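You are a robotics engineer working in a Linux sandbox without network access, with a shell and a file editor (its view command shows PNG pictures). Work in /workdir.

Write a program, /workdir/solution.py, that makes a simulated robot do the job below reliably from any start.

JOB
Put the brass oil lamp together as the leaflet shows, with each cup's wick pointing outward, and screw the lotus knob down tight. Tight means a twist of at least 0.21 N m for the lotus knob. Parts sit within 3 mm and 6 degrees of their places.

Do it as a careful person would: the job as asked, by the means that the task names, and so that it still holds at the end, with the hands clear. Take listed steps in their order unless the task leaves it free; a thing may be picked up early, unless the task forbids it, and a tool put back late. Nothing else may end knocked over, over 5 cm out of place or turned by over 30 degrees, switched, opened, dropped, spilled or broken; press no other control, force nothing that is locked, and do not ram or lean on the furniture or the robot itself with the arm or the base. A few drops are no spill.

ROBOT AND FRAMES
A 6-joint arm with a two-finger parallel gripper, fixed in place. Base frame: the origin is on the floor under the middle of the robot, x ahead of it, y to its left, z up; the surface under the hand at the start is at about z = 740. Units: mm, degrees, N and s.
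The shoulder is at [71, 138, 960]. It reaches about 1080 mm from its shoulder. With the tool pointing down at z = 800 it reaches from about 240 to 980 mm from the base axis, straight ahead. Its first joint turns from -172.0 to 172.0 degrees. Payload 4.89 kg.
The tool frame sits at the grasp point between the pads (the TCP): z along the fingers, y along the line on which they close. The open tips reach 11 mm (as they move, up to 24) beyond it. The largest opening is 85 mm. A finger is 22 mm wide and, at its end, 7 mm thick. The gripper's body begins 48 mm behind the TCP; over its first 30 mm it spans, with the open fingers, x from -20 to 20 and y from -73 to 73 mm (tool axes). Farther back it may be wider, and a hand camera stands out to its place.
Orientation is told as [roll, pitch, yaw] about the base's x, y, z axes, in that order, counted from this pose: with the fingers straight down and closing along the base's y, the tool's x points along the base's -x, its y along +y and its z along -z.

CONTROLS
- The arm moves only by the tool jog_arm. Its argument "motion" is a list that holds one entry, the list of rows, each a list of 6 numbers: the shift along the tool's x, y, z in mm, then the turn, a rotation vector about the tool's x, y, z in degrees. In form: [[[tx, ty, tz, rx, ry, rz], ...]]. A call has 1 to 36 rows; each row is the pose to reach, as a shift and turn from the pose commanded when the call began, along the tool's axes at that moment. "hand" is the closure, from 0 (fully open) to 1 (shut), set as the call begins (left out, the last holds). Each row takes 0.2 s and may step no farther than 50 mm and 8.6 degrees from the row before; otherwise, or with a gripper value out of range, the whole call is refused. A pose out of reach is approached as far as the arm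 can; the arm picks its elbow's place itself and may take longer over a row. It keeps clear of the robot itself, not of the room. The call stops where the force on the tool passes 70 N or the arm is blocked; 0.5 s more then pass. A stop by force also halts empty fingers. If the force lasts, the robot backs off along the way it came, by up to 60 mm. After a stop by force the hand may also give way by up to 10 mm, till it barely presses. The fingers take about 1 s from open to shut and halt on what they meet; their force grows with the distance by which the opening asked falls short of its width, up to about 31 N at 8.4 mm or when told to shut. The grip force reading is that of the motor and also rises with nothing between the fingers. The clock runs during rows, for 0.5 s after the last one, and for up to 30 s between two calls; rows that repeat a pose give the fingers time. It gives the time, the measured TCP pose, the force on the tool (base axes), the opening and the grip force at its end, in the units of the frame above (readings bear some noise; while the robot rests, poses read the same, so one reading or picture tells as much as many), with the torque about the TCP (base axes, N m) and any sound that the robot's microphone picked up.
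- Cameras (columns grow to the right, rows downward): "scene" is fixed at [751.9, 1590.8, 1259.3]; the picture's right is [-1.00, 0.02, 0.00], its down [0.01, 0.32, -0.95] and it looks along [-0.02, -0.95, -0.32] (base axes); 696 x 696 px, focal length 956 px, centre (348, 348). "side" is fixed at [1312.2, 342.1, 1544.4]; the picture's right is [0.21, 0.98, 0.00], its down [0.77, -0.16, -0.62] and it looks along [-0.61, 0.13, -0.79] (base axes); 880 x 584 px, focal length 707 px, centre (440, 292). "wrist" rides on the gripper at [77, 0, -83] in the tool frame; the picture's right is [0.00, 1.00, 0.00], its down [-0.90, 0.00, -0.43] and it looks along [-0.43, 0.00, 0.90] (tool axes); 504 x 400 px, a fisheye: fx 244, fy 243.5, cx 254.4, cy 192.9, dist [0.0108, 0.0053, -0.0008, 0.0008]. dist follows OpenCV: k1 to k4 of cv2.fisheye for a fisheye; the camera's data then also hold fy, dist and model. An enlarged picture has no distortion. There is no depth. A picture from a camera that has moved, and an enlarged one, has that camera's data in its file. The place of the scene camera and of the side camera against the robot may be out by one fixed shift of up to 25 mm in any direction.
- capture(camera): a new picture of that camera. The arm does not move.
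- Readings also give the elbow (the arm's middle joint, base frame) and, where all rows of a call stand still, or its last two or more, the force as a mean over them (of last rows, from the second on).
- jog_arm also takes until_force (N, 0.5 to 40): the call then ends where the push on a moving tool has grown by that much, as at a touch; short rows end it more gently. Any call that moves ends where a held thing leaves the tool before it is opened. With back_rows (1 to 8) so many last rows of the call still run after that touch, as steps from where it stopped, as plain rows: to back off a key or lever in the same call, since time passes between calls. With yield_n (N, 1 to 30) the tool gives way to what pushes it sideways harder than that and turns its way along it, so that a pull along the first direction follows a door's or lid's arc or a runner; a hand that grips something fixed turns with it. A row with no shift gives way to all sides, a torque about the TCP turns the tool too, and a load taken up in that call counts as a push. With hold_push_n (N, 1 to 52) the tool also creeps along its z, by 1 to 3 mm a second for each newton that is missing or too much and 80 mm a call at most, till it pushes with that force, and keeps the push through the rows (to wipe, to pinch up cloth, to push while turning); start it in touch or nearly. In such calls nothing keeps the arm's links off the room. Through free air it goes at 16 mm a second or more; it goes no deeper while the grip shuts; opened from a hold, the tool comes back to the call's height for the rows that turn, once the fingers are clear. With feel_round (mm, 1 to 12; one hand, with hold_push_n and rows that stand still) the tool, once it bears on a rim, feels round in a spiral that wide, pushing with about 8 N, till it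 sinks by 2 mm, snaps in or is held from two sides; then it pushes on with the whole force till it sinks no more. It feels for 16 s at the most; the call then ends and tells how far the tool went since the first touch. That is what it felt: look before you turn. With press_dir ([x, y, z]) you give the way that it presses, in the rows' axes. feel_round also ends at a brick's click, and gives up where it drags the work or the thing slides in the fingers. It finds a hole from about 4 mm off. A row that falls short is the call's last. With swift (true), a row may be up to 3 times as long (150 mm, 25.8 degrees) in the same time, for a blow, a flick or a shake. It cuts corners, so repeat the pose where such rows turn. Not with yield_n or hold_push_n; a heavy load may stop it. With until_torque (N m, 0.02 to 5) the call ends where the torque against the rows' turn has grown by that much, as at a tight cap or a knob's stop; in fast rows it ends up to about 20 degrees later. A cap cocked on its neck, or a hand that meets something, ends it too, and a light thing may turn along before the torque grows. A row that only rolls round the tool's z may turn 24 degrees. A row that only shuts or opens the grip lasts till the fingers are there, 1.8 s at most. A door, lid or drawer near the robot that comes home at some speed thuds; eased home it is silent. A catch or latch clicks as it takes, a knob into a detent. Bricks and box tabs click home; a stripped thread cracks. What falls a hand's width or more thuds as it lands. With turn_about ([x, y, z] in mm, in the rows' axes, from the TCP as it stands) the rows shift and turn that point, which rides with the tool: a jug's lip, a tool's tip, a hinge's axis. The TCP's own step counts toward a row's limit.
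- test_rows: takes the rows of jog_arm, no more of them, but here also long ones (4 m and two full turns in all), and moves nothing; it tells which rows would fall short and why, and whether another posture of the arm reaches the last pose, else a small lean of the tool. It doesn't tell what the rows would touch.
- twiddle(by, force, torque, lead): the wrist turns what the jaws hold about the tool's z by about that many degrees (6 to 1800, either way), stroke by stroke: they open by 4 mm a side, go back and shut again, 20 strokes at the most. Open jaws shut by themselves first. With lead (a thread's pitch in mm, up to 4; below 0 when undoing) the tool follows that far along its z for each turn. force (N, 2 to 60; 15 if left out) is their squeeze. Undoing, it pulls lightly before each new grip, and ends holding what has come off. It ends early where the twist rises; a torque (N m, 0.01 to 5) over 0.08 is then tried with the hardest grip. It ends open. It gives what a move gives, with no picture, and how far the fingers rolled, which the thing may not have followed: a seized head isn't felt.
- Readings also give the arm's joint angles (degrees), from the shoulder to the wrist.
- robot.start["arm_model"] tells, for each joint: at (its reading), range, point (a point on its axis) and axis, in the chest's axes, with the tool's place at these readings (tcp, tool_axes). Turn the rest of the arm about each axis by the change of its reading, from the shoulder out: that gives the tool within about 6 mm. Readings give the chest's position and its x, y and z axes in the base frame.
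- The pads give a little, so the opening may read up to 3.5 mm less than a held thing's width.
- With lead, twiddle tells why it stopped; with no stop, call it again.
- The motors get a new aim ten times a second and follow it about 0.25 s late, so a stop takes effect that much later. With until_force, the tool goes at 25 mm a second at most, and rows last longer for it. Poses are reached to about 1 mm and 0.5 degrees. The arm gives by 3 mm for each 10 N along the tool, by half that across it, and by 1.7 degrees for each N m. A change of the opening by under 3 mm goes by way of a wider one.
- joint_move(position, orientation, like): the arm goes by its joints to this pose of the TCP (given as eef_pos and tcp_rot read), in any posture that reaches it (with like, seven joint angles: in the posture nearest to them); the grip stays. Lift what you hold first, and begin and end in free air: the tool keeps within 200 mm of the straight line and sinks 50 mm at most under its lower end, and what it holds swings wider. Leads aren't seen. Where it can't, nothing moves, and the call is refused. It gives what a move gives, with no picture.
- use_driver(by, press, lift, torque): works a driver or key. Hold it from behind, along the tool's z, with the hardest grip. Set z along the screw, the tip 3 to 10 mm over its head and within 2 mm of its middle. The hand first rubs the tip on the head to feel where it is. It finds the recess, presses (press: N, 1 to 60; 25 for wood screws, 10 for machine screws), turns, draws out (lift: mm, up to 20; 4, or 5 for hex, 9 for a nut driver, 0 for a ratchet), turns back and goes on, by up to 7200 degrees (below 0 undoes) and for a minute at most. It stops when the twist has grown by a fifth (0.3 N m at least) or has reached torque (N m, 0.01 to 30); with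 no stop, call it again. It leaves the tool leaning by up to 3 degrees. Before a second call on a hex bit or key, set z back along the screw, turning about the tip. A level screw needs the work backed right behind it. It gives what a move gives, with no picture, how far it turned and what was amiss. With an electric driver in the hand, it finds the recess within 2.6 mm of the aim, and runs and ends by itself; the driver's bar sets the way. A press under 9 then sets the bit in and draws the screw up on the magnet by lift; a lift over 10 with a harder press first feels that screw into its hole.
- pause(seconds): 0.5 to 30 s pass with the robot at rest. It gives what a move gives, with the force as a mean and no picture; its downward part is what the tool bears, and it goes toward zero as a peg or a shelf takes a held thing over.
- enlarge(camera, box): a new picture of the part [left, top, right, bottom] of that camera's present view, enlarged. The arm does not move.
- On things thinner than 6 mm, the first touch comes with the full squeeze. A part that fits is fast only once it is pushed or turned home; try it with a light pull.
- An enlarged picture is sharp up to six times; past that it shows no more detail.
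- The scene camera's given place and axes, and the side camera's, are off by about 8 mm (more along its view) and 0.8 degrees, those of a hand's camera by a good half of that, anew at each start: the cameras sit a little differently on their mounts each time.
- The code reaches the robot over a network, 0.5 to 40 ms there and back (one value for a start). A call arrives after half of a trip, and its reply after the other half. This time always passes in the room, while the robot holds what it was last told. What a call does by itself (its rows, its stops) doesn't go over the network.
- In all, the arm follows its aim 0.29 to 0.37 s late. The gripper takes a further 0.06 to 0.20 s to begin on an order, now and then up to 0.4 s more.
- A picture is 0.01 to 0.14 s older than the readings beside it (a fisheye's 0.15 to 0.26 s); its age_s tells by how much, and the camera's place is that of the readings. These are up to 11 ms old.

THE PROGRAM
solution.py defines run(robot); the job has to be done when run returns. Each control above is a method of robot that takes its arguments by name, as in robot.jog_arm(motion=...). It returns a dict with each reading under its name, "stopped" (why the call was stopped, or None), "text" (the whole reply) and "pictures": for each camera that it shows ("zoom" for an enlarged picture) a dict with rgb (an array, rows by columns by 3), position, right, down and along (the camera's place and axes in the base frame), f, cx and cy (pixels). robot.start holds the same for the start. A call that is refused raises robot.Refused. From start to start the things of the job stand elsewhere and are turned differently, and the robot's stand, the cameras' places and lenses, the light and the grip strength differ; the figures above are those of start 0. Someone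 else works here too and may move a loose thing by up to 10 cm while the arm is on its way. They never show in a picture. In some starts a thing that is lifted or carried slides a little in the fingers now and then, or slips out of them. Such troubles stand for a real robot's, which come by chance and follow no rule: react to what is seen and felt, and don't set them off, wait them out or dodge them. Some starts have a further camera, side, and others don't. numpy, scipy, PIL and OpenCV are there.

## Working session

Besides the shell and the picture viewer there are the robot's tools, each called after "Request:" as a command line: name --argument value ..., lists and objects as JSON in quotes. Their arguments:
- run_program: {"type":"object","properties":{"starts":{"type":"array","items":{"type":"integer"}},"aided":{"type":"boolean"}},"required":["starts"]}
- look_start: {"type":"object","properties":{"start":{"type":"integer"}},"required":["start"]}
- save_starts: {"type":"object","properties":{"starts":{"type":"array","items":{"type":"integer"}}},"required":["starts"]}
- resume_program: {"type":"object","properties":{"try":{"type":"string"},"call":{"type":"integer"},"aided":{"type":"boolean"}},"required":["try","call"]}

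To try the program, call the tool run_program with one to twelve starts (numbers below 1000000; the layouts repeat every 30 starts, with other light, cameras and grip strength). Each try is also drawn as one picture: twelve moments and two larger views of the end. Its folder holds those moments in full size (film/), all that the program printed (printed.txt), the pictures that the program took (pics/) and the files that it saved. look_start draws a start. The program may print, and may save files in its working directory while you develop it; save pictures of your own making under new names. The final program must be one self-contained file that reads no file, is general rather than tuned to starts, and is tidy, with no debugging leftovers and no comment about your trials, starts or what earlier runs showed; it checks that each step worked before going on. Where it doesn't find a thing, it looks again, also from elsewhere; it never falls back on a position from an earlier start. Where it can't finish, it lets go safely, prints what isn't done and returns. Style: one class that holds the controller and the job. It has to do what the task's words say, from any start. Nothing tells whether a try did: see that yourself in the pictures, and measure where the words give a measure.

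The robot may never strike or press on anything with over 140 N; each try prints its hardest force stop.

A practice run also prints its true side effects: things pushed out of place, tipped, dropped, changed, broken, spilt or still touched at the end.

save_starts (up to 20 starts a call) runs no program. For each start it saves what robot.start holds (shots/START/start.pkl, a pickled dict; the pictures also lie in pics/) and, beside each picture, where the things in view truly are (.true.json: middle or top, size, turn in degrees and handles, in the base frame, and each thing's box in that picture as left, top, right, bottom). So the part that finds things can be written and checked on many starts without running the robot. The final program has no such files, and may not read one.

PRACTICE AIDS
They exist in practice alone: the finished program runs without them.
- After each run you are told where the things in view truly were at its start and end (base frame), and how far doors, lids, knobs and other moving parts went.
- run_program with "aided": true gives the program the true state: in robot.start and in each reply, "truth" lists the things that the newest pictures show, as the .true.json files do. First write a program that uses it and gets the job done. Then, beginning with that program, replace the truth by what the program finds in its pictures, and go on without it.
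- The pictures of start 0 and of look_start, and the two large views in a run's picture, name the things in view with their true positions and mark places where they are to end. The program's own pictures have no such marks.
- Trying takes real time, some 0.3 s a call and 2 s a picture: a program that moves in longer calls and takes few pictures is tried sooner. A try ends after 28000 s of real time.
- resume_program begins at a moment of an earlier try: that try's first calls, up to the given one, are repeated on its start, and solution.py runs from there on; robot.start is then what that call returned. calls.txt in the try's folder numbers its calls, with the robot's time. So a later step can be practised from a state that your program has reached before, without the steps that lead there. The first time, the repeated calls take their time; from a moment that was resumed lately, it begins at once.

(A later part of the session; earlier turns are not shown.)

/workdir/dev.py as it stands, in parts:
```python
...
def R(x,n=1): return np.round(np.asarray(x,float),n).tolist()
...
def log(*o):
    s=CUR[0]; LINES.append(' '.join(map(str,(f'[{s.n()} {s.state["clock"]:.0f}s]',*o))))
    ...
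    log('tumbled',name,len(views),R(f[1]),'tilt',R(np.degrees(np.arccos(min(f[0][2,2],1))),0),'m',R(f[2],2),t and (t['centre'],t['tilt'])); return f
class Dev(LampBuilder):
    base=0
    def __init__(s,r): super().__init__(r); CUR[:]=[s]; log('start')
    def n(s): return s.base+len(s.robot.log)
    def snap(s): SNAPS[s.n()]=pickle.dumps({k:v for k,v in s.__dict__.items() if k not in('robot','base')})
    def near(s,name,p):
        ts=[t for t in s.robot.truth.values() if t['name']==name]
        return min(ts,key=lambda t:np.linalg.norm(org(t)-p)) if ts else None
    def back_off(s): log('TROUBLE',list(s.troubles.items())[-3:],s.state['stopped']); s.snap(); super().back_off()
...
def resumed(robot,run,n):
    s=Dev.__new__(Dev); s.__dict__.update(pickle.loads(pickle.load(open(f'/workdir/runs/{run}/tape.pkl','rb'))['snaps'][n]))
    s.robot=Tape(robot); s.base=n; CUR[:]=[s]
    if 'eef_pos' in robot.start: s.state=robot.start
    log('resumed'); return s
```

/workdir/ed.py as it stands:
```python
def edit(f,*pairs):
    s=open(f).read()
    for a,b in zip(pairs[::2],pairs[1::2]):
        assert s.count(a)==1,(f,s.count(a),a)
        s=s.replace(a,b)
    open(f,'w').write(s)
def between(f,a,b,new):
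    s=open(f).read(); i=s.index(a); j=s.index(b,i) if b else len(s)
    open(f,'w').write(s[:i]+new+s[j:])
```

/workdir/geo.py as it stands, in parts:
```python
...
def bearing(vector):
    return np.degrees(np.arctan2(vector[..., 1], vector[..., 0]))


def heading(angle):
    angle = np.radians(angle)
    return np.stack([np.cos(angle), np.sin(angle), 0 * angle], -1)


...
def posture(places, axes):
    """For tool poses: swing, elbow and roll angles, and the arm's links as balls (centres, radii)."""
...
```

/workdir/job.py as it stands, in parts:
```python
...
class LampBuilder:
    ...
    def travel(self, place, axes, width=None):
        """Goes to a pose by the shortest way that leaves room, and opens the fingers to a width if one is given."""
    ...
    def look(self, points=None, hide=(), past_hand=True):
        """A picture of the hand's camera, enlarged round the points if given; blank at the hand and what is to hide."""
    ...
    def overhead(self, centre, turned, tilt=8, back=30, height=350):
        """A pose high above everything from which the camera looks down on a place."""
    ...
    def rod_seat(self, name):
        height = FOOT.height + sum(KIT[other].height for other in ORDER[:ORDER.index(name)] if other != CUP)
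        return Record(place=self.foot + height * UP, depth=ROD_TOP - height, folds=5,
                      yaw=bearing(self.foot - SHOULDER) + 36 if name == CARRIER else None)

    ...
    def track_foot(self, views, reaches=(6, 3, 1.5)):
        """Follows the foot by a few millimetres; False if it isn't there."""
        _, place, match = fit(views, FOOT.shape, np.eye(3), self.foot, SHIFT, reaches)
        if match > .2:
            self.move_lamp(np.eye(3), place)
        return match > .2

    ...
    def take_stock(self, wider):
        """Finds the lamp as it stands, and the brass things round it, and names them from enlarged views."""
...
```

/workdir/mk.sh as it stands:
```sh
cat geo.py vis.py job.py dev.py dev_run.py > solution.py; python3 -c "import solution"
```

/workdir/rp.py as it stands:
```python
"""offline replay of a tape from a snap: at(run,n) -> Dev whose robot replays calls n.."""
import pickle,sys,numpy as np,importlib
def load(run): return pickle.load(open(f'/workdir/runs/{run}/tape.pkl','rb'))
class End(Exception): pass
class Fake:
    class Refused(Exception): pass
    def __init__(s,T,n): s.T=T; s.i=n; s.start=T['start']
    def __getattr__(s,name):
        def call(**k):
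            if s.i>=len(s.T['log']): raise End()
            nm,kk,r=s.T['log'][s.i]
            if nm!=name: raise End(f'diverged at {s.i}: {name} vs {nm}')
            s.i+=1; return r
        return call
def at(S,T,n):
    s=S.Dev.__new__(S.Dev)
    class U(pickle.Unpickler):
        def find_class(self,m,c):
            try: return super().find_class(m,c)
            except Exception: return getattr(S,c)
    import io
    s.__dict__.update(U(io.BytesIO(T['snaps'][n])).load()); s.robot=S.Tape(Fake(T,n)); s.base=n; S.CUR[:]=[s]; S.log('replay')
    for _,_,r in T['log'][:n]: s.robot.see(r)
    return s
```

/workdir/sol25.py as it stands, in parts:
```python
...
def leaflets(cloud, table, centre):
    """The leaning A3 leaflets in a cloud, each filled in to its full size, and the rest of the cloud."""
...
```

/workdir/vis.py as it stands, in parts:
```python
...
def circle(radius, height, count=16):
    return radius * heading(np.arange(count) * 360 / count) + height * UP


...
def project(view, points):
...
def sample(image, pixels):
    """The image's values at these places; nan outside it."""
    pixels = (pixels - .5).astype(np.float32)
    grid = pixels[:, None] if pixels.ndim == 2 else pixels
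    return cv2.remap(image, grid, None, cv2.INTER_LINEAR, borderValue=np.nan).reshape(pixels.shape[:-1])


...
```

Request:
run_program --starts '[0,16,5,11]' --aided true

```text
start 0: the program ran to its end; ended at 147 s after 69 calls; force stops 0; side effects: none; picture: runs/027_start0/film.png
truly, at the start (base frame, mm): lamp foot middle [662.0, 423.0, 855.0], turned 135.0 degrees; bell collar middle [788.0, 383.0, 752.0], turned 50.0 degrees; long stem middle [846.0, 442.0, 765.0], turned 158.0 degrees; wide ring middle [661.0, 263.0, 749.0], turned -11.0 degrees; five-armed carrier middle [915.0, 317.0, 751.0], turned -132.0 degrees; short stem middle [1025.0, 357.0, 758.0], turned -47.0 degrees; top bowl middle [551.0, 334.0, 753.0], turned -21.0 degrees; small bead middle [468.0, 522.0, 747.0], turned -124.0 degrees; oil cup middle [800.0, 509.0, 754.0], turned 150.0 degrees; oil cup middle [622.0, 693.0, 754.0], turned 120.0 degrees; oil cup middle [697.0, 562.0, 754.0], turned -160.0 degrees; oil cup middle [571.0, 491.0, 754.0], turned 169.0 degrees; oil cup middle [642.0, 600.0, 754.0], turned 48.0 degrees; lotus knob middle [725.0, 495.0, 766.0], turned -125.0 degrees; leaflet middle [501.0, 149.0, 873.0], turned 134.0 degrees
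truly, at the end (base frame, mm): lamp foot middle [662.0, 423.0, 855.0], turned 135.0 degrees; bell collar middle [788.0, 383.0, 752.0], turned 50.0 degrees; long stem middle [846.0, 442.0, 765.0], turned 158.0 degrees; wide ring middle [661.0, 263.0, 749.0], turned -11.0 degrees; five-armed carrier middle [915.0, 317.0, 751.0], turned -132.0 degrees; short stem middle [1025.0, 357.0, 758.0], turned -47.0 degrees; top bowl middle [551.0, 334.0, 753.0], turned -21.0 degrees; small bead middle [468.0, 522.0, 747.0], turned -124.0 degrees; oil cup middle [800.0, 509.0, 754.0], turned 150.0 degrees; oil cup middle [622.0, 693.0, 754.0], turned 120.0 degrees; oil cup middle [697.0, 562.0, 754.0], turned -160.0 degrees; oil cup middle [571.0, 491.0, 754.0], turned 169.0 degrees; oil cup middle [642.0, 600.0, 754.0], turned 48.0 degrees; lotus knob middle [725.0, 495.0, 766.0], turned -125.0 degrees; leaflet middle [501.0, 149.0, 873.0], turned 134.0 degrees; press barrel middle [484.0, 668.0, 768.0], turned -45.0 degrees
  try: s.build()
         ~~~~~~~^^
  File "solution.py", line 1462, in build
    self.take_stock(wider=max(repeats - 1, 0))
    ~~~~~~~~~~~~~~~^^^^^^^^^^^^^^^^^^^^^^^^^^^
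  File "solution.py", line 1520, in take_stock
    s.snap(); log('stock begins'); super().take_stock(wider); s.snap(); T=list(s.robot.truth.values()); o=[]
    ~~~~~~^^
  File "solution.py", line 1514, in snap
    def snap(s): SNAPS[s.n()]=pickle.dumps({k:v for k,v in s.__dict__.items() if k not in('robot','base')})
                              ~~~~~~~~~~~~^^^^^^^^^^^^^^^^^^^^^^^^^^^^^^^^^^^^^^^^^^^^^^^^^^^^^^^^^^^^^^^^^
_pickle.PicklingError: Can't pickle <class '<run_path>.Record'>: import of module '<run_path>' failed

built 0 tight False calls 69

start 16: the program ran to its end; ended at 126 s after 69 calls; force stops 0; side effects: none; picture: runs/027_start16/film.png
truly, at the start (base frame, mm): lamp foot middle [269.0, 805.0, 855.0], turned 91.0 degrees; bell collar middle [385.0, 729.0, 752.0], turned 138.0 degrees; long stem middle [486.0, 831.0, 765.0], turned -135.0 degrees; wide ring middle [219.0, 697.0, 749.0], turned 146.0 degrees; five-armed carrier middle [507.0, 654.0, 751.0], turned -179.0 degrees; short stem middle [549.0, 910.0, 758.0], turned -124.0 degrees; top bowl middle [345.0, 626.0, 753.0], turned 113.0 degrees; small bead middle [390.0, 799.0, 747.0], turned -72.0 degrees; oil cup middle [221.0, 599.0, 754.0], turned -97.0 degrees; oil cup middle [59.0, 775.0, 754.0], turned 65.0 degrees; oil cup middle [129.0, 734.0, 754.0], turned 101.0 degrees; oil cup middle [380.0, 891.0, 754.0], turned -163.0 degrees; oil cup middle [126.0, 628.0, 754.0], turned -180.0 degrees; lotus knob middle [53.0, 611.0, 766.0], turned -30.0 degrees; star die middle [-70.0, 595.0, 748.0], turned 0.0 degrees; wooden piston middle [-80.0, 680.0, 776.0], turned 0.0 degrees
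truly, at the end (base frame, mm): lamp foot middle [269.0, 805.0, 855.0], turned 91.0 degrees; bell collar middle [385.0, 729.0, 752.0], turned 138.0 degrees; long stem middle [486.0, 831.0, 765.0], turned -135.0 degrees; wide ring middle [219.0, 697.0, 749.0], turned 146.0 degrees; five-armed carrier middle [507.0, 654.0, 751.0], turned -179.0 degrees; short stem middle [549.0, 910.0, 758.0], turned -124.0 degrees; top bowl middle [345.0, 626.0, 753.0], turned 113.0 degrees; small bead middle [390.0, 799.0, 747.0], turned -72.0 degrees; oil cup middle [221.0, 599.0, 754.0], turned -97.0 degrees; oil cup middle [59.0, 775.0, 754.0], turned 65.0 degrees; oil cup middle [129.0, 734.0, 754.0], turned 101.0 degrees; oil cup middle [380.0, 891.0, 754.0], turned -163.0 degrees; oil cup middle [126.0, 628.0, 754.0], turned -180.0 degrees; lotus knob middle [53.0, 611.0, 766.0], turned -30.0 degrees; leaflet middle [307.0, 421.0, 873.0], turned 178.0 degrees
  try: s.build()
         ~~~~~~~^^
  File "solution.py", line 1462, in build
    self.take_stock(wider=max(repeats - 1, 0))
    ~~~~~~~~~~~~~~~^^^^^^^^^^^^^^^^^^^^^^^^^^^
  File "solution.py", line 1520, in take_stock
    s.snap(); log('stock begins'); super().take_stock(wider); s.snap(); T=list(s.robot.truth.values()); o=[]
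    ~~~~~~^^
  File "solution.py", line 1514, in snap
    def snap(s): SNAPS[s.n()]=pickle.dumps({k:v for k,v in s.__dict__.items() if k not in('robot','base')})
                              ~~~~~~~~~~~~^^^^^^^^^^^^^^^^^^^^^^^^^^^^^^^^^^^^^^^^^^^^^^^^^^^^^^^^^^^^^^^^^
_pickle.PicklingError: Can't pickle <class '<run_path>.Record'>: import of module '<run_path>' failed

built 0 tight False calls 69

start 5: the program ran to its end; ended at 120 s after 69 calls; force stops 0; side effects: none; picture: runs/027_start5/film.png
truly, at the start (base frame, mm): lamp foot middle [403.0, 776.0, 855.0], turned -180.0 degrees; bell collar middle [488.0, 903.0, 752.0], turned -60.0 degrees; long stem middle [548.0, 739.0, 765.0], turned -129.0 degrees; wide ring middle [325.0, 561.0, 749.0], turned -86.0 degrees; five-armed carrier middle [492.0, 607.0, 751.0], turned -166.0 degrees; short stem middle [420.0, 882.0, 758.0], turned 114.0 degrees; top bowl middle [279.0, 648.0, 753.0], turned -172.0 degrees; small bead middle [2.0, 713.0, 747.0], turned 88.0 degrees; oil cup middle [201.0, 874.0, 754.0], turned -24.0 degrees; oil cup middle [83.0, 763.0, 754.0], turned 130.0 degrees; oil cup middle [204.0, 779.0, 754.0], turned 35.0 degrees; oil cup middle [139.0, 559.0, 754.0], turned 132.0 degrees; oil cup middle [32.0, 598.0, 754.0], turned 162.0 degrees; lotus knob middle [119.0, 697.0, 766.0], turned -73.0 degrees; leaflet middle [220.0, 402.0, 873.0], turned 180.0 degrees; star die middle [-70.0, 595.0, 748.0], turned 0.0 degrees
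truly, at the end (base frame, mm): lamp foot middle [403.0, 776.0, 855.0], turned -180.0 degrees; bell collar middle [488.0, 903.0, 752.0], turned -60.0 degrees; long stem middle [548.0, 739.0, 765.0], turned -129.0 degrees; wide ring middle [325.0, 561.0, 749.0], turned -86.0 degrees; five-armed carrier middle [492.0, 607.0, 751.0], turned -166.0 degrees; short stem middle [420.0, 882.0, 758.0], turned 114.0 degrees; top bowl middle [279.0, 648.0, 753.0], turned -172.0 degrees; small bead middle [2.0, 713.0, 747.0], turned 88.0 degrees; oil cup middle [201.0, 874.0, 754.0], turned -24.0 degrees; oil cup middle [83.0, 763.0, 754.0], turned 130.0 degrees; oil cup middle [204.0, 779.0, 754.0], turned 35.0 degrees; oil cup middle [139.0, 559.0, 754.0], turned 132.0 degrees; oil cup middle [32.0, 598.0, 754.0], turned 162.0 degrees; lotus knob middle [119.0, 697.0, 766.0], turned -73.0 degrees
  try: s.build()
         ~~~~~~~^^
  File "solution.py", line 1462, in build
    self.take_stock(wider=max(repeats - 1, 0))
    ~~~~~~~~~~~~~~~^^^^^^^^^^^^^^^^^^^^^^^^^^^
  File "solution.py", line 1520, in take_stock
    s.snap(); log('stock begins'); super().take_stock(wider); s.snap(); T=list(s.robot.truth.values()); o=[]
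    ~~~~~~^^
  File "solution.py", line 1514, in snap
    def snap(s): SNAPS[s.n()]=pickle.dumps({k:v for k,v in s.__dict__.items() if k not in('robot','base')})
                              ~~~~~~~~~~~~^^^^^^^^^^^^^^^^^^^^^^^^^^^^^^^^^^^^^^^^^^^^^^^^^^^^^^^^^^^^^^^^^
_pickle.PicklingError: Can't pickle <class '<run_path>.Record'>: import of module '<run_path>' failed

built 0 tight False calls 69

start 11: the program ran to its end; ended at 126 s after 70 calls; force stops 0; side effects: none; picture: runs/027_start11/film.png
truly, at the start (base frame, mm): lamp foot middle [247.0, 676.0, 855.0], turned 155.0 degrees; bell collar middle [429.0, 783.0, 752.0], turned 114.0 degrees; long stem middle [356.0, 848.0, 765.0], turned -15.0 degrees; wide ring middle [497.0, 861.0, 749.0], turned -58.0 degrees; five-armed carrier middle [474.0, 569.0, 751.0], turned 56.0 degrees; short stem middle [364.0, 743.0, 758.0], turned 98.0 degrees; top bowl middle [307.0, 511.0, 753.0], turned -123.0 degrees; small bead middle [102.0, 638.0, 747.0], turned 27.0 degrees; oil cup middle [303.0, 829.0, 754.0], turned 91.0 degrees; oil cup middle [57.0, 523.0, 754.0], turned -94.0 degrees; oil cup middle [94.0, 798.0, 754.0], turned -10.0 degrees; oil cup middle [-36.0, 503.0, 754.0], turned -3.0 degrees; oil cup middle [120.0, 737.0, 754.0], turned 3.0 degrees; lotus knob middle [22.0, 822.0, 766.0], turned 140.0 degrees; leaflet middle [243.0, 332.0, 873.0], turned 178.0 degrees
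truly, at the end (base frame, mm): lamp foot middle [247.0, 676.0, 855.0], turned 155.0 degrees; bell collar middle [429.0, 783.0, 752.0], turned 114.0 degrees; long stem middle [356.0, 848.0, 765.0], turned -15.0 degrees; wide ring middle [497.0, 861.0, 749.0], turned -58.0 degrees; five-armed carrier middle [474.0, 569.0, 751.0], turned 56.0 degrees; short stem middle [364.0, 743.0, 758.0], turned 98.0 degrees; top bowl middle [307.0, 511.0, 753.0], turned -123.0 degrees; small bead middle [102.0, 638.0, 747.0], turned 27.0 degrees; oil cup middle [303.0, 829.0, 754.0], turned 91.0 degrees; oil cup middle [57.0, 523.0, 754.0], turned -94.0 degrees; oil cup middle [94.0, 798.0, 754.0], turned -10.0 degrees; oil cup middle [-36.0, 503.0, 754.0], turned -3.0 degrees; oil cup middle [120.0, 737.0, 754.0], turned 3.0 degrees; lotus knob middle [22.0, 822.0, 766.0], turned 140.0 degrees; leaflet middle [243.0, 332.0, 873.0], turned 178.0 degrees
  try: s.build()
         ~~~~~~~^^
  File "solution.py", line 1462, in build
    self.take_stock(wider=max(repeats - 1, 0))
    ~~~~~~~~~~~~~~~^^^^^^^^^^^^^^^^^^^^^^^^^^^
  File "solution.py", line 1520, in take_stock
    s.snap(); log('stock begins'); super().take_stock(wider); s.snap(); T=list(s.robot.truth.values()); o=[]
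    ~~~~~~^^
  File "solution.py", line 1514, in snap
    def snap(s): SNAPS[s.n()]=pickle.dumps({k:v for k,v in s.__dict__.items() if k not in('robot','base')})
                              ~~~~~~~~~~~~^^^^^^^^^^^^^^^^^^^^^^^^^^^^^^^^^^^^^^^^^^^^^^^^^^^^^^^^^^^^^^^^^
_pickle.PicklingError: Can't pickle <class '<run_path>.Record'>: import of module '<run_path>' failed

built 0 tight False calls 70
```

```bash
cd /workdir && python3 - <<'E'
from ed import *
edit('dev.py',"    def snap(s): SNAPS[s.n()]=pickle.dumps({k:v for k,v in s.__dict__.items() if k not in('robot','base')})",
"    def snap(s): f=io.BytesIO(); Pk(f).dump({k:v for k,v in s.__dict__.items() if k not in('robot','base')}); SNAPS[s.n()]=f.getvalue()",
"class Dev(LampBuilder):","""import io
class Pk(pickle.Pickler):
    def persistent_id(s,o): return 'R' if o is Record else None
class Un(pickle.Unpickler):
    def persistent_load(s,i): return Record
class Dev(LampBuilder):""",
"pickle.loads(pickle.load(open(f'/workdir/runs/{run}/tape.pkl','rb'))['snaps'][n])","Un(io.BytesIO(pickle.load(open(f'/workdir/runs/{run}/tape.pkl','rb'))['snaps'][n])).load()")
edit('rp.py',"        def find_class(self,m,c):","        def persistent_load(self,i): return S.Record\n        def find_class(self,m,c):")
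E
sh mk.sh; cat > t42.py <<'E'
"""smoke test: runs solution.py (as the tool does) against a tape"""
import runpy,rp,sys,os,types
G=runpy.run_path('/workdir/solution.py'); T=rp.load(sys.argv[1]); os.chdir('/tmp')
G['run'](rp.Fake(T,0)); print(open('log.txt').read()[-1500:])
E
time python3 t42.py 025_start11 2>&1 | cut -c1-250
```

```text
552, in slide
    s.look(); t=s.near('leaflet',l.place+52*l.axes[:,0]+133*UP); log('slid',R(l.place+52*l.axes[:,0],0),R(bearing(l.axes[:,1]),0),t and (t['centre'],t['yaw'],t['tilt']))
    ~~~~~~^^
  File "/workdir/solution.py", line 719, in look
    picture = self.robot.capture(camera='wrist')['pictures']['wrist']
              ~~~~~~~~~~~~~~~~~~^^^^^^^^^^^^^^^^
  File "/workdir/solution.py", line 1484, in call
    r=getattr(s.r,n)(**k); s.see(r); s.log.append((n,k,r)); return r
  File "/workdir/rp.py", line 12, in call
    if nm!=name: raise End(f'diverged at {s.i}: {name} vs {nm}')
                 ^^^^^^^^^^^^^^^^^^^^^^^^^^^^^^^^^^^^^^^^^^^^^^^
rp.End: diverged at 165: capture vs enlarge

built 2 tight False calls 165
[0 0s] start
[70 125s] stock begins foot[-0.1,-0.0,0.0]m0.75
[127 210s] stock 16 missing []
[127 210s] take bell collar [430.0, 783.0, 740.0] room 1.0 tilt 36.0 yaw -252.0 
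[129 229s] seen [-0.79, 0.34, 0.0] 0.76 dyaw 0.0 grip 42.8 [-0.2, 0.2, 2.4]
[133 237s] put bell collar [247.0, 676.0, 770.0] 200.0 lamp[0.3,-0.0,0.0]r0.0m0.82
[140 248s] enter miss [-0.3, -1.2, 0.6] [-1.5, -0.3, -2.0] 
[141 256s] put miss [-0.3, -0.9, 0.2] [-6.7, 0.9, 0.4] 
[142 258s] put miss [-0.7, -0.1, 1.9] [-0.3, -0.3, -1.7] STOP
[144 261s] rod foot[-0.1,0.2,0.0]m0.91 ON bell collar (0, 770.0)
[146 264s] take long stem [357.0, 848.0, 740.0] room 1.0 tilt 36.0 yaw -228.0 
[148 270s] seen [-0.98, -0.38, 0.0] 0.79 dyaw 0.0 grip 25.0 [0.6, 0.0, 0.3]
[152 277s] put long stem [247.0, 676.0, 794.0] 176.0 lamp[0.1,-0.2,0.0]r0.0m0.82
[158 287s] enter miss [0.7, 1.0, 2.4] [-1.1, -1.2, -2.0] STOP
[159 295s] put miss [0.8, 0.4, 1.7] [-0.1, 0.2, -1.1] 
[160 297s] put miss [-0.1, 0.3, 0.4] [-0.4, -0.4, -0.5] STOP
[162 300s] rod foot[0.2,-0.2,0.0]m0.91 ON long stem (0, 794.0)
[164 303s] SLIDE [-30.0, -120.0, 0.0] 0.0 pinch 0 grip 54.5 [-0.7, -0.1, -0.2]

real	1m14.579s
user	1m8.592s
sys	0m4.321s
```

Request:
run_program --starts '[0,16,5,11]' --aided true

```text
start 0: the program ran to its end; ended at 1062 s after 444 calls; force stops 0; side effects: none; picture: runs/028_start0/film.png
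truly, at the start (base frame, mm): lamp foot middle [662.0, 423.0, 855.0], turned 135.0 degrees; bell collar middle [788.0, 383.0, 752.0], turned 50.0 degrees; long stem middle [846.0, 442.0, 765.0], turned 158.0 degrees; wide ring middle [661.0, 263.0, 749.0], turned -11.0 degrees; five-armed carrier middle [915.0, 317.0, 751.0], turned -132.0 degrees; short stem middle [1025.0, 357.0, 758.0], turned -47.0 degrees; top bowl middle [551.0, 334.0, 753.0], turned -21.0 degrees; small bead middle [468.0, 522.0, 747.0], turned -124.0 degrees; oil cup middle [800.0, 509.0, 754.0], turned 150.0 degrees; oil cup middle [622.0, 693.0, 754.0], turned 120.0 degrees; oil cup middle [697.0, 562.0, 754.0], turned -160.0 degrees; oil cup middle [571.0, 491.0, 754.0], turned 169.0 degrees; oil cup middle [642.0, 600.0, 754.0], turned 48.0 degrees; lotus knob middle [725.0, 495.0, 766.0], turned -125.0 degrees; leaflet middle [501.0, 149.0, 873.0], turned 134.0 degrees
truly, at the end (base frame, mm): lamp foot middle [662.0, 423.0, 855.0], turned 135.0 degrees; bell collar middle [662.0, 423.0, 782.0], turned 65.0 degrees; long stem middle [662.0, 423.0, 819.0], turned 163.0 degrees; wide ring middle [661.0, 423.0, 853.0], turned -10.0 degrees; five-armed carrier middle [656.0, 425.0, 873.0], turned -115.0 degrees; short stem middle [661.0, 422.0, 902.0], turned -47.0 degrees; top bowl middle [662.0, 422.0, 933.0], turned -23.0 degrees; small bead middle [662.0, 423.0, 953.0], turned -124.0 degrees; oil cup middle [670.0, 493.0, 881.0], turned 85.0 degrees; oil cup middle [730.0, 436.0, 881.0], turned 11.0 degrees; oil cup middle [614.0, 371.0, 881.0], turned -131.0 degrees; oil cup middle [697.0, 361.0, 881.0], turned -59.0 degrees; oil cup middle [598.0, 451.0, 881.0], turned 156.0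 degrees; lotus knob middle [662.0, 423.0, 986.0], turned -148.0 degrees; leaflet middle [504.0, 149.0, 873.0], turned 135.0 degrees; wooden piston middle [424.0, 608.0, 776.0], turned -45.0 degrees
The lamp is built and its knob is tight.
built 13 tight True calls 444

start 16: the program ran to its end; ended at 1059 s after 460 calls; force stops 0; side effects: none; picture: runs/028_start16/film.png
truly, at the start (base frame, mm): lamp foot middle [269.0, 805.0, 855.0], turned 91.0 degrees; bell collar middle [385.0, 729.0, 752.0], turned 138.0 degrees; long stem middle [486.0, 831.0, 765.0], turned -135.0 degrees; wide ring middle [219.0, 697.0, 749.0], turned 146.0 degrees; five-armed carrier middle [507.0, 654.0, 751.0], turned -179.0 degrees; short stem middle [549.0, 910.0, 758.0], turned -124.0 degrees; top bowl middle [345.0, 626.0, 753.0], turned 113.0 degrees; small bead middle [390.0, 799.0, 747.0], turned -72.0 degrees; oil cup middle [221.0, 599.0, 754.0], turned -97.0 degrees; oil cup middle [59.0, 775.0, 754.0], turned 65.0 degrees; oil cup middle [129.0, 734.0, 754.0], turned 101.0 degrees; oil cup middle [380.0, 891.0, 754.0], turned -163.0 degrees; oil cup middle [126.0, 628.0, 754.0], turned -180.0 degrees; lotus knob middle [53.0, 611.0, 766.0], turned -30.0 degrees; star die middle [-70.0, 595.0, 748.0], turned 0.0 degrees; wooden piston middle [-80.0, 680.0, 776.0], turned 0.0 degrees
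truly, at the end (base frame, mm): lamp foot middle [269.0, 805.0, 855.0], turned 91.0 degrees; bell collar middle [269.0, 805.0, 782.0], turned 141.0 degrees; long stem middle [268.0, 805.0, 819.0], turned -146.0 degrees; wide ring middle [269.0, 806.0, 853.0], turned 167.0 degrees; five-armed carrier middle [273.0, 809.0, 873.0], turned 131.0 degrees; short stem middle [269.0, 805.0, 902.0], turned -124.0 degrees; top bowl middle [268.0, 806.0, 933.0], turned 115.0 degrees; small bead middle [269.0, 806.0, 953.0], turned -72.0 degrees; oil cup middle [253.0, 737.0, 881.0], turned -102.0 degrees; oil cup middle [322.0, 852.0, 881.0], turned 40.0 degrees; oil cup middle [241.0, 870.0, 881.0], turned 113.0 degrees; oil cup middle [329.0, 769.0, 881.0], turned -30.0 degrees; oil cup middle [198.0, 799.0, 881.0], turned -175.0 degrees; lotus knob middle [269.0, 805.0, 986.0], turned -51.0 degrees; leaflet middle [307.0, 424.0, 873.0], turned 179.0 degrees; press barrel middle [-80.0, 765.0, 768.0], turned 0.0 degrees
The lamp is built and its knob is tight.
built 13 tight True calls 460

start 5: the program ran to its end; ended at 1343 s after 724 calls; force stops 0; side effects: none; picture: runs/028_start5/film.png
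truly, at the start (base frame, mm): lamp foot middle [403.0, 776.0, 855.0], turned -180.0 degrees; bell collar middle [488.0, 903.0, 752.0], turned -60.0 degrees; long stem middle [548.0, 739.0, 765.0], turned -129.0 degrees; wide ring middle [325.0, 561.0, 749.0], turned -86.0 degrees; five-armed carrier middle [492.0, 607.0, 751.0], turned -166.0 degrees; short stem middle [420.0, 882.0, 758.0], turned 114.0 degrees; top bowl middle [279.0, 648.0, 753.0], turned -172.0 degrees; small bead middle [2.0, 713.0, 747.0], turned 88.0 degrees; oil cup middle [201.0, 874.0, 754.0], turned -24.0 degrees; oil cup middle [83.0, 763.0, 754.0], turned 130.0 degrees; oil cup middle [204.0, 779.0, 754.0], turned 35.0 degrees; oil cup middle [139.0, 559.0, 754.0], turned 132.0 degrees; oil cup middle [32.0, 598.0, 754.0], turned 162.0 degrees; lotus knob middle [119.0, 697.0, 766.0], turned -73.0 degrees; leaflet middle [220.0, 402.0, 873.0], turned 180.0 degrees; star die middle [-70.0, 595.0, 748.0], turned 0.0 degrees
truly, at the end (base frame, mm): lamp foot middle [403.0, 776.0, 855.0], turned -180.0 degrees; bell collar middle [488.0, 903.0, 752.0], turned -60.0 degrees; long stem middle [404.0, 776.0, 795.0], turned -132.0 degrees; wide ring middle [325.0, 561.0, 749.0], turned -86.0 degrees; five-armed carrier middle [492.0, 607.0, 751.0], turned -166.0 degrees; short stem middle [186.0, 701.0, 758.0], turned 114.0 degrees; top bowl middle [279.0, 648.0, 753.0], turned -172.0 degrees; small bead middle [2.0, 713.0, 747.0], turned 88.0 degrees; oil cup middle [201.0, 874.0, 754.0], turned -24.0 degrees; oil cup middle [83.0, 763.0, 754.0], turned 130.0 degrees; oil cup middle [204.0, 779.0, 754.0], turned 35.0 degrees; oil cup middle [139.0, 559.0, 754.0], turned 132.0 degrees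; oil cup middle [32.0, 598.0, 754.0], turned 162.0 degrees; lotus knob middle [119.0, 697.0, 766.0], turned -73.0 degrees; leaflet middle [220.0, 402.0, 873.0], turned 180.0 degrees; star die middle [-70.0, 595.0, 748.0], turned 0.0 degrees
Trouble: row 1 steps farther than a row can; nothing moved.
Trouble: row 1 steps farther than a row can; nothing moved.
WRONG None [488.8, 901.2, 739.9] 0.0 bell collar [488.0, 903.0, 752.0] -60.0 0
Trouble: the long stem is not on the lamp.
WRONG None [489.6, 901.3, 739.9] 0.0 bell collar [488.0, 903.0, 752.0] -60.0 0
Trouble: the long stem was not found.
WRONG None [489.6, 901.2, 739.9] 0.0 bell collar [488.0, 903.0, 752.0] -60.0 0
Trouble: the long stem was not found.
WRONG None [489.7, 901.2, 739.9] 0.0 bell collar [488.0, 903.0, 752.0] -60.0 0
Trouble: the long stem was not found.
WRONG None [489.4, 901.2, 739.9] 0.0 bell collar [488.0, 903.0, 752.0] -60.0 0
Trouble: the long stem was not found.
Not done: long stem, wide ring, five-armed carrier, oil cup, oil cup, oil cup, oil cup, oil cup, short stem, top bowl, small bead, lotus knob, tightening the knob
built 1 tight False calls 721

start 11: the program ran to its end; ended at 965 s after 435 calls; force stops 0; side effects: none; picture: runs/028_start11/film.png
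truly, at the start (base frame, mm): lamp foot middle [247.0, 676.0, 855.0], turned 155.0 degrees; bell collar middle [429.0, 783.0, 752.0], turned 114.0 degrees; long stem middle [356.0, 848.0, 765.0], turned -15.0 degrees; wide ring middle [497.0, 861.0, 749.0], turned -58.0 degrees; five-armed carrier middle [474.0, 569.0, 751.0], turned 56.0 degrees; short stem middle [364.0, 743.0, 758.0], turned 98.0 degrees; top bowl middle [307.0, 511.0, 753.0], turned -123.0 degrees; small bead middle [102.0, 638.0, 747.0], turned 27.0 degrees; oil cup middle [303.0, 829.0, 754.0], turned 91.0 degrees; oil cup middle [57.0, 523.0, 754.0], turned -94.0 degrees; oil cup middle [94.0, 798.0, 754.0], turned -10.0 degrees; oil cup middle [-36.0, 503.0, 754.0], turned -3.0 degrees; oil cup middle [120.0, 737.0, 754.0], turned 3.0 degrees; lotus knob middle [22.0, 822.0, 766.0], turned 140.0 degrees; leaflet middle [243.0, 332.0, 873.0], turned 178.0 degrees
truly, at the end (base frame, mm): lamp foot middle [247.0, 676.0, 855.0], turned 155.0 degrees; bell collar middle [247.0, 676.0, 782.0], turned 117.0 degrees; long stem middle [247.0, 676.0, 819.0], turned -17.0 degrees; wide ring middle [247.0, 676.0, 853.0], turned -51.0 degrees; five-armed carrier middle [252.0, 673.0, 873.0], turned 59.0 degrees; short stem middle [248.0, 676.0, 902.0], turned 98.0 degrees; top bowl middle [247.0, 676.0, 933.0], turned -123.0 degrees; small bead middle [247.0, 677.0, 953.0], turned 31.0 degrees; oil cup middle [177.0, 671.0, 881.0], turned -175.0 degrees; oil cup middle [307.0, 640.0, 881.0], turned -30.0 degrees; oil cup middle [231.0, 608.0, 881.0], turned -102.0 degrees; oil cup middle [300.0, 722.0, 881.0], turned 42.0 degrees; oil cup middle [220.0, 741.0, 881.0], turned 111.0 degrees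; lotus knob middle [247.0, 676.0, 986.0], turned 121.0 degrees; leaflet middle [243.0, 333.0, 873.0], turned 177.0 degrees; wooden piston middle [-130.0, 630.0, 776.0], turned 0.0 degrees
The lamp is built and its knob is tight.
built 13 tight True calls 435
```

```bash
cd /workdir; cut -c1-260 runs/028_start5/log.txt | head -60; grep -h -E "SLIDE|slid|TROUBLE" runs/028_start{0,16,11}/log.txt | cut -c1-200
```

```text
[0 0s] start
[71 118s] stock begins foot[-0.1,-0.2,0.0]m0.84
[129 198s] stock 17 missing []
[129 198s] take short stem [420.0, 882.0, 740.0] room 1.0 tilt 28.0 yaw 30.0 
[133 223s] seen [0.06, -0.33, 0.0] 0.83 dyaw 0.0 grip 23.7 [-0.6, 0.6, 0.1]
[137 230s] put short stem [187.0, 700.0, 740.0] 0
[141 247s] put miss [1.0, 0.5, 0.6] [-0.1, 0.2, -0.8] 
[142 249s] put miss [-0.4, 0.9, 0.3] [0.1, -0.6, 0.9] 
[144 251s] SLIDE [-60.0, -210.0, 0.0] 15.0 pinch 0 grip 70.2 [-0.3, -0.6, -0.4]
[148 261s] slid [218.0, 404.0, 740.0] 180.0 ([220.0, 402.0, 873.0], 180.0, 0)
[148 261s] TROUBLE [((0, 'row 1 steps farther than a row can; nothing moved'), 1)] None
[150 265s] stock begins foot[-0.0,-0.1,0.0]m0.85
[171 302s] rod foot[0.2,0.1,0.0]m0.91
[173 306s] pegs
[208 341s] stock 17 missing []
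[208 341s] SLIDE [-60.0, -270.0, 0.0] 30.0 pinch 0 grip 70.2 [0.5, -0.2, -0.6]
[210 360s] slid [218.0, 404.0, 740.0] 180.0 ([220.0, 402.0, 873.0], 180.0, 0)
[210 360s] TROUBLE [((0, 'row 1 steps farther than a row can; nothing moved'), 2)] None
[212 363s] stock begins foot[-0.2,0.1,0.0]m0.82
[233 404s] rod foot[-0.4,0.1,0.0]m0.93 ON bell collar (0, 740.0)
[236 412s] pegs
[276 457s] stock 15 missing [] WRONG None [488.8, 901.2, 739.9] 0.0 bell collar [488.0, 903.0, 752.0] -60.0 0
[276 457s] take long stem [548.0, 739.0, 740.0] room 1.0 tilt 36.0 yaw 18.0 
[280 477s] seen [0.05, -0.13, 0.0] 0.75 dyaw 0.0 grip 25.4 [-0.4, 0.6, 1.1]
[284 484s] put long stem [403.0, 776.0, 794.0] 176.0 lamp[0.6,-0.3,0.0]r0.0m0.95
[292 496s] enter miss [-1.1, -0.3, 0.8] [-0.5, 0.4, -1.8] 
[293 503s] put miss [0.9, -0.8, 0.0] [-1.2, -0.2, -1.2] 
[294 505s] put miss [0.1, -0.1, -0.3] [0.8, 0.1, -0.3] 
[296 508s] rod foot[0.5,-0.0,0.0]m0.89
[298 513s] TROUBLE [((0, 'row 1 steps farther than a row can; nothing moved'), 2), ((1, 'the long stem is not on the lamp'), 1)] None
[299 516s] stock begins foot[-0.0,-0.1,0.0]m0.86
[319 549s] rod foot[0.3,0.3,0.0]m0.95
[321 554s] pegs
[363 621s] tumbled long stem 4 [-70.9, 675.7, 749.6] tilt 21.0 m 0.12 ([404.0, 776.0, 795.0], 0)
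[375 656s] tumbled long stem 4 [494.9, 900.5, 787.0] tilt 164.0 m 0.19 ([404.0, 776.0, 795.0], 0)
[388 693s] tumbled long stem 4 [-71.5, 869.5, 766.0] tilt 113.0 m 0.15 ([404.0, 776.0, 795.0], 0)
[398 717s] tumbled long stem 4 [-88.1, 799.9, 739.9] tilt 79.0 m 0.09 ([404.0, 776.0, 795.0], 0)
[398 717s] stock 15 missing ['long stem'] WRONG None [489.6, 901.3, 739.9] 0.0 bell collar [488.0, 903.0, 752.0] -60.0 0
[398 717s] TROUBLE [((0, 'row 1 steps farther than a row can; nothing moved'), 2), ((1, 'the long stem is not on the lamp'), 1), ((1, 'the long stem was not found'), 1)] None
[399 721s] stock begins foot[-0.3,-0.3,0.0]m0.86
[419 756s] rod foot[0.3,0.2,0.0]m0.88
[422 764s] pegs
[470 839s] tumbled long stem 4 [486.2, 918.9, 748.2] tilt 72.0 m 0.19 ([404.0, 776.0, 795.0], 0)
[481 867s] tumbled long stem 4 [-70.8, 675.8, 750.2] tilt 21.0 m 0.12 ([404.0, 776.0, 795.0], 0)
[493 899s] tumbled long stem 4 [-65.4, 855.2, 751.5] tilt 98.0 m 0.14 ([404.0, 776.0, 795.0], 0)
[503 921s] tumbled long stem 4 [-93.7, 769.4, 796.0] tilt 171.0 m 0.08 ([404.0, 776.0, 795.0], 0)
[503 921s] stock 15 missing ['long stem'] WRONG None [489.6, 901.2, 739.9] 0.0 bell collar [488.0, 903.0, 752.0] -60.0 0
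[503 921s] TROUBLE [((0, 'row 1 steps farther than a row can; nothing moved'), 2), ((1, 'the long stem is not on the lamp'), 1), ((1, 'the long stem was not found'), 2)] None
[504 925s] stock begins foot[-0.2,-0.1,0.0]m0.81
[524 962s] rod foot[0.4,0.1,0.0]m0.92
[526 966s] pegs
[575 1042s] tumbled long stem 4 [494.7, 872.5, 763.1] tilt 108.0 m 0.19 ([404.0, 776.0, 795.0], 0)
[585 1068s] tumbled long stem 4 [-70.8, 675.6, 748.9] tilt 23.0 m 0.13 ([404.0, 776.0, 795.0], 0)
[597 1099s] tumbled long stem 4 [-66.8, 838.5, 755.2] tilt 99.0 m 0.13 ([404.0, 776.0, 795.0], 0)
[607 1124s] tumbled long stem 4 [-94.3, 770.3, 790.9] tilt 159.0 m 0.11 ([404.0, 776.0, 795.0], 0)
[607 1124s] stock 15 missing ['long stem'] WRONG None [489.7, 901.2, 739.9] 0.0 bell collar [488.0, 903.0, 752.0] -60.0 0
[607 1124s] TROUBLE [((0, 'row 1 steps farther than a row can; nothing moved'), 2), ((1, 'the long stem is not on the lamp'), 1), ((1, 'the long stem was not found'), 3)] None
[608 1128s] stock begins foot[-0.4,-0.2,0.0]m0.75
[628 1166s] rod foot[0.1,0.2,0.0]m0.92
[631 1174s] pegs
[326 675s] SLIDE [-30.0, -240.0, 0.0] 30.0 pinch 0 grip 2.8 [-0.5, -1.1, 0.4]
[335 711s] slid [628.0, -27.0, 740.0] 165.0 ([628.0, -30.0, 873.0], 165.0, 0)
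[428 1026s] SLIDE [145.0, 194.0, 0.0] -30.0 pinch 0 grip 2.9 [0.2, -0.7, 0.0]
[436 1053s] slid [504.0, 151.0, 740.0] 135.0 ([504.0, 149.0, 873.0], 135.0, 0)
[125 210s] SLIDE [-30.0, -0.0, 0.0] 15.0 pinch 0 grip 2.6 [0.5, -0.9, -0.4]
[133 249s] slid [288.0, 393.0, 740.0] -166.0 ([292.0, 392.0, 873.0], -166.0, 0)
[335 660s] SLIDE [-60.0, -180.0, 0.0] 30.0 pinch 0 grip 2.9 [0.5, -0.5, -0.1]
[344 692s] slid [453.0, 366.0, 740.0] -136.0 ([456.0, 368.0, 873.0], -136.0, 0)
[436 1006s] SLIDE [141.0, 126.0, 0.0] -30.0 pinch 0 grip 2.6 [-1.0, -0.9, 0.2]
[444 1030s] slid [287.0, 391.0, 740.0] -166.0 ([291.0, 392.0, 873.0], -166.0, 0)
[444 1030s] SLIDE [29.0, -9.0, 0.0] -15.0 pinch 0 grip 2.5 [-0.2, 0.0, 0.7]
[452 1050s] slid [303.0, 424.0, 740.0] 179.0 ([307.0, 424.0, 873.0], 179.0, 0)
[165 299s] SLIDE [-30.0, -120.0, 0.0] 0.0 pinch 0 grip 2.7 [0.3, -0.9, 1.0]
[173 326s] slid [359.0, 297.0, 740.0] 177.0 ([361.0, 298.0, 873.0], 178.0, 0)
[419 933s] SLIDE [31.0, 120.0, 0.0] 0.0 pinch 0 grip 2.7 [0.3, -0.4, 0.0]
[427 955s] slid [241.0, 333.0, 740.0] 177.0 ([243.0, 333.0, 873.0], 177.0, 0)
```

```bash
cd /workdir && cat > t43.py <<'E'
import rp,solution as S,numpy as np,cv2
T=rp.load('028_start5')
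for i in list(range(144,147))+[208]:
    n,k,r=T['log'][i]; print(i,n,len(k['motion'][0]) if 'motion' in k else k,S.R(k['motion'][0][-1]) if 'motion' in k else '',r['eef_pos'],r['tcp_rot'],r['joint angles'],r['stopped'],r['text'][:300].replace('\n',' '))
s=rp.at(S,T,144); l=s.leaflets[0]; p=s.slid[-1][1]; P=l.place+l.axes@p.at+70*S.UP; A=l.axes@p.axes; print(P,S.posture(P[None],A[None])[:3])
for i in range(232,234): print(i,T['log'][i][0])
E
python3 t43.py; ls runs/028_start5/pics | sed -n '70,140p' | tr '\n' ' '
```

```text
144 jog_arm 12 [-31.8, -272.7, -224.8, -0.6, 1.2, 1.5] [252.4, 422.6, 1035.5] [1.6, -27.1, 28.1] [54.1, -12.5, 0.0, 127.6, 140.5, 100.0, 23.3] None clock: 259.1 eef_pos: [252.4, 422.6, 1035.5] tcp_rot: [1.6, -27.1, 28.1] wrist_force: [-0.3, -0.3, 0.3] wrist_torque: [0.0, 0.02, -0.01] gripper_width: 70.2 grasp_force: 0.1 joint angles: [54.1, -12.5, 0.0, 127.6, 140.5, 100.0, 23.3] elbow: [0.1, -68.6, 1376.3] joints allow a turn about the tool's z
145 jog_arm 5 [19.9, -27.8, -42.1, -13.5, 15.2, 25.1] [244.7, 407.9, 1045.7] [9.0, -20.0, 19.7] [49.2, -16.6, 0.0, 126.6, 131.8, 91.7, 27.6] None clock: 260.3 eef_pos: [244.7, 407.9, 1045.7] tcp_rot: [9.0, -20.0, 19.7] wrist_force: [-0.8, -0.1, 0.1] wrist_torque: [0.03, 0.01, -0.02] gripper_width: 70.2 grasp_force: 0.0 joint angles: [49.2, -16.6, 0.0, 126.6, 131.8, 91.7, 27.6] elbow: [-24.9, -86.8, 1369.8] out of reach, approached as far as t
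146 jog_arm 10 [32.7, -35.3, -44.7, -16.1, 12.3, 25.2] [244.9, 407.9, 1045.6] [9.0, -20.0, 19.7] [49.2, -16.6, 0.0, 126.6, 131.8, 91.7, 27.5] None clock: 261.2 eef_pos: [244.9, 407.9, 1045.6] tcp_rot: [9.0, -20.0, 19.7] wrist_force: [-0.3, -0.6, -0.4] wrist_torque: [-0.03, 0.04, -0.04] gripper_width: 70.2 grasp_force: 0.1 joint angles: [49.2, -16.6, 0.0, 126.6, 131.8, 91.7, 27.5] elbow: [-24.9, -86.8, 1369.8] out of reach, approached as far as
208 jog_arm 17 [-311.8, -164.6, 63.9, -29.6, 27.7, -80.3] [245.7, 425.1, 1077.0] [22.9, -1.7, -18.4] [44.9, -17.4, 0.0, 122.5, 126.5, 81.3, 64.5] None clock: 359.9 eef_pos: [245.7, 425.1, 1077.0] tcp_rot: [22.9, -1.7, -18.4] wrist_force: [0.5, -0.2, -0.6] wrist_torque: [-0.02, -0.04, -0.02] gripper_width: 70.2 grasp_force: 0.0 joint angles: [44.9, -17.4, 0.0, 122.5, 126.5, 81.3, 64.5] elbow: [-34.7, -87.5, 1365.7] out of reach, approached as far a
[ 217.48002656  353.64277641 1070.86098642] (array([28.22984346]), array([131.91911612]), array([31.84949731]))
232 capture
233 jog_arm
074_zoom.png 079_zoom.json 079_zoom.png 081_zoom.json 081_zoom.png 086_zoom.json 086_zoom.png 091_wrist.json 091_wrist.png 093_wrist.json 093_wrist.png 096_wrist.json 096_wrist.png 098_wrist.json 098_wrist.png 100_wrist.json 100_wrist.png 103_wrist.json 103_wrist.png 105_wrist.json 105_wrist.png 107_wrist.json 107_wrist.png 110_wrist.json 110_wrist.png 112_wrist.json 112_wrist.png 114_zoom.json 114_zoom.png 115_zoom.json 115_zoom.png 116_zoom.json 116_zoom.png 119_zoom.json 119_zoom.png 120_zoom.json 120_zoom.png 121_zoom.json 121_zoom.png 123_zoom.json 123_zoom.png 124_zoom.json 124_zoom.png 125_zoom.json 125_zoom.png 126_zoom.json 126_zoom.png 127_zoom.json 127_zoom.png 128_zoom.json 128_zoom.png 129_zoom.json 129_zoom.png 132_zoom.json 132_zoom.png 133_zoom.json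 133_zoom.png 134_zoom.json 134_zoom.png 135_zoom.json 135_zoom.png 136_zoom.json 136_zoom.png 137_zoom.json 137_zoom.png 138_zoom.json 138_zoom.png 139_zoom.json 139_zoom.png 140_zoom.json 140_zoom.png 
```

```bash
cd /workdir && cat > t43.py <<'E'
import rp,solution as S,numpy as np,cv2
T=rp.load('028_start5')
for i in (144,145,208):
    n,k,r=T['log'][i]; print(r['text'][180:900].replace('\n',' ')); print({a:b for a,b in r.items() if a not in('text','truth','pictures')})
ims=[]
for snap in (150,212):
    s=rp.at(S,T,snap)
    def cr(self):
        self.travel(*self.overhead(self.foot, 60 * (-1) ** self.troubles.total()))
        view = self.look(np.r_[S.circle(70, 0), S.circle(10, S.ROD_TOP)] + self.foot); self.track_foot([view])
        rgb=self.robot.log[-1][2]['pictures']['zoom']['rgb'].copy(); seat=self.rod_seat(S.COLLAR)
        line = seat.place + np.linspace(.45, .85, 9)[:, None] * 24 * S.UP + 3.5 * S.heading(S.bearing(view.eye - seat.place))
        print(S.R(S.sample(view.tint,S.project(view,line)),2),np.nanmedian(S.sample(view.tint,S.project(view,S.circle(50,14)+self.foot))),view.eye-self.foot)
        rgb=cv2.resize(rgb,None,fx=1.5,fy=1.5)
        for p in S.project(view,line): cv2.circle(rgb,(p*1.5).astype(int).tolist(),1,(255,0,0),-1)
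        ims.append(cv2.resize(rgb,(700,700))); raise rp.End()
    s.check_rod=cr.__get__(s)
    try: s.take_stock(0)
    except rp.End as e: print(e)
cv2.imwrite('v/a.png',np.hstack(ims)[...,::-1])
E
python3 t43.py
```

```text
angles: [54.1, -12.5, 0.0, 127.6, 140.5, 100.0, 23.3] elbow: [0.1, -68.6, 1376.3] joints allow a turn about the tool's z of: [150.0, -190.0] chest position: [-0.1, -0.4, 960.2] chest axes: [[1.0, 0.0, 0.0], [0.0, 1.0, 0.0001], [0.0, -0.0001, 1.0]]
{'stopped': None, 'clock': 259.1, 'eef_pos': [252.4, 422.6, 1035.5], 'tcp_rot': [1.6, -27.1, 28.1], 'wrist_force': [-0.3, -0.3, 0.3], 'wrist_torque': [0.0, 0.02, -0.01], 'gripper_width': 70.2, 'grasp_force': 0.1, 'joint angles': [54.1, -12.5, 0.0, 127.6, 140.5, 100.0, 23.3], 'elbow': [0.1, -68.6, 1376.3], "joints allow a turn about the tool's z of": [150.0, -190.0], 'chest position': [-0.1, -0.4, 960.2], 'chest axes': [[1.0, 0.0, 0.0], [0.0, 1.0, 0.0001], [0.0, -0.0001, 1.0]]}
 angles: [49.2, -16.6, 0.0, 126.6, 131.8, 91.7, 27.6] elbow: [-24.9, -86.8, 1369.8] out of reach, approached as far as the arm can: row 3 (row 3: the arm would meet the robot's body; short by 14.0 mm and 8.0 degrees) joints allow a turn about the tool's z of: [140.0, -200.0] chest position: [-0.1, -0.3, 960.2] chest axes: [[1.0, 0.0, 0.0], [0.0, 1.0, 0.0], [0.0, 0.0, 1.0]]
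{'stopped': None, 'clock': 260.3, 'eef_pos': [244.7, 407.9, 1045.7], 'tcp_rot': [9.0, -20.0, 19.7], 'wrist_force': [-0.8, -0.1, 0.1], 'wrist_torque': [0.03, 0.01, -0.02], 'gripper_width': 70.2, 'grasp_force': 0.0, 'joint angles': [49.2, -16.6, 0.0, 126.6, 131.8, 91.7, 27.6], 'elbow': [-24.9, -86.8, 1369.8], 'out of reach, approached as far as the arm can': "row 3 (row 3: the arm would meet the robot's body; short by 14.0 mm and 8.0 degrees)", "joints allow a turn about the tool's z of": [140.0, -200.0], 'chest position': [-0.1, -0.3, 960.2], 'chest axes': [[1.0, 0.0, 0.0], [0.0, 1.0, 0.0], [0.0, 0.0, 1.0]]}
int angles: [44.9, -17.4, 0.0, 122.5, 126.5, 81.3, 64.5] elbow: [-34.7, -87.5, 1365.7] out of reach, approached as far as the arm can: row 11 (row 11: the arm would meet the robot's body; short by 22.0 mm and 6.0 degrees) joints allow a turn about the tool's z of: [110.0, -240.0] chest position: [-0.1, -0.4, 960.2] chest axes: [[1.0, 0.0, 0.0], [0.0, 1.0, 0.0], [0.0, 0.0, 1.0]]
{'stopped': None, 'clock': 359.9, 'eef_pos': [245.7, 425.1, 1077.0], 'tcp_rot': [22.9, -1.7, -18.4], 'wrist_force': [0.5, -0.2, -0.6], 'wrist_torque': [-0.02, -0.04, -0.02], 'gripper_width': 70.2, 'grasp_force': 0.0, 'joint angles': [44.9, -17.4, 0.0, 122.5, 126.5, 81.3, 64.5], 'elbow': [-34.7, -87.5, 1365.7], 'out of reach, approached as far as the arm can': "row 11 (row 11: the arm would meet the robot's body; short by 22.0 mm and 6.0 degrees)", "joints allow a turn about the tool's z of": [110.0, -240.0], 'chest position': [-0.1, -0.4, 960.2], 'chest axes': [[1.0, 0.0, 0.0], [0.0, 1.0, 0.0], [0.0, 0.0, 1.0]]}
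[0.16, 0.16, 0.16, 0.16, 0.16, 0.16, 0.17, 0.17, 0.16] 0.23681141 [-132.49406712  -37.22303995  431.28943955]

[0.22, 0.22, 0.22, 0.21, 0.21, 0.21, 0.21, 0.21, 0.22] 0.23218215 [  57.81504652 -125.65454621  429.39029215]
```

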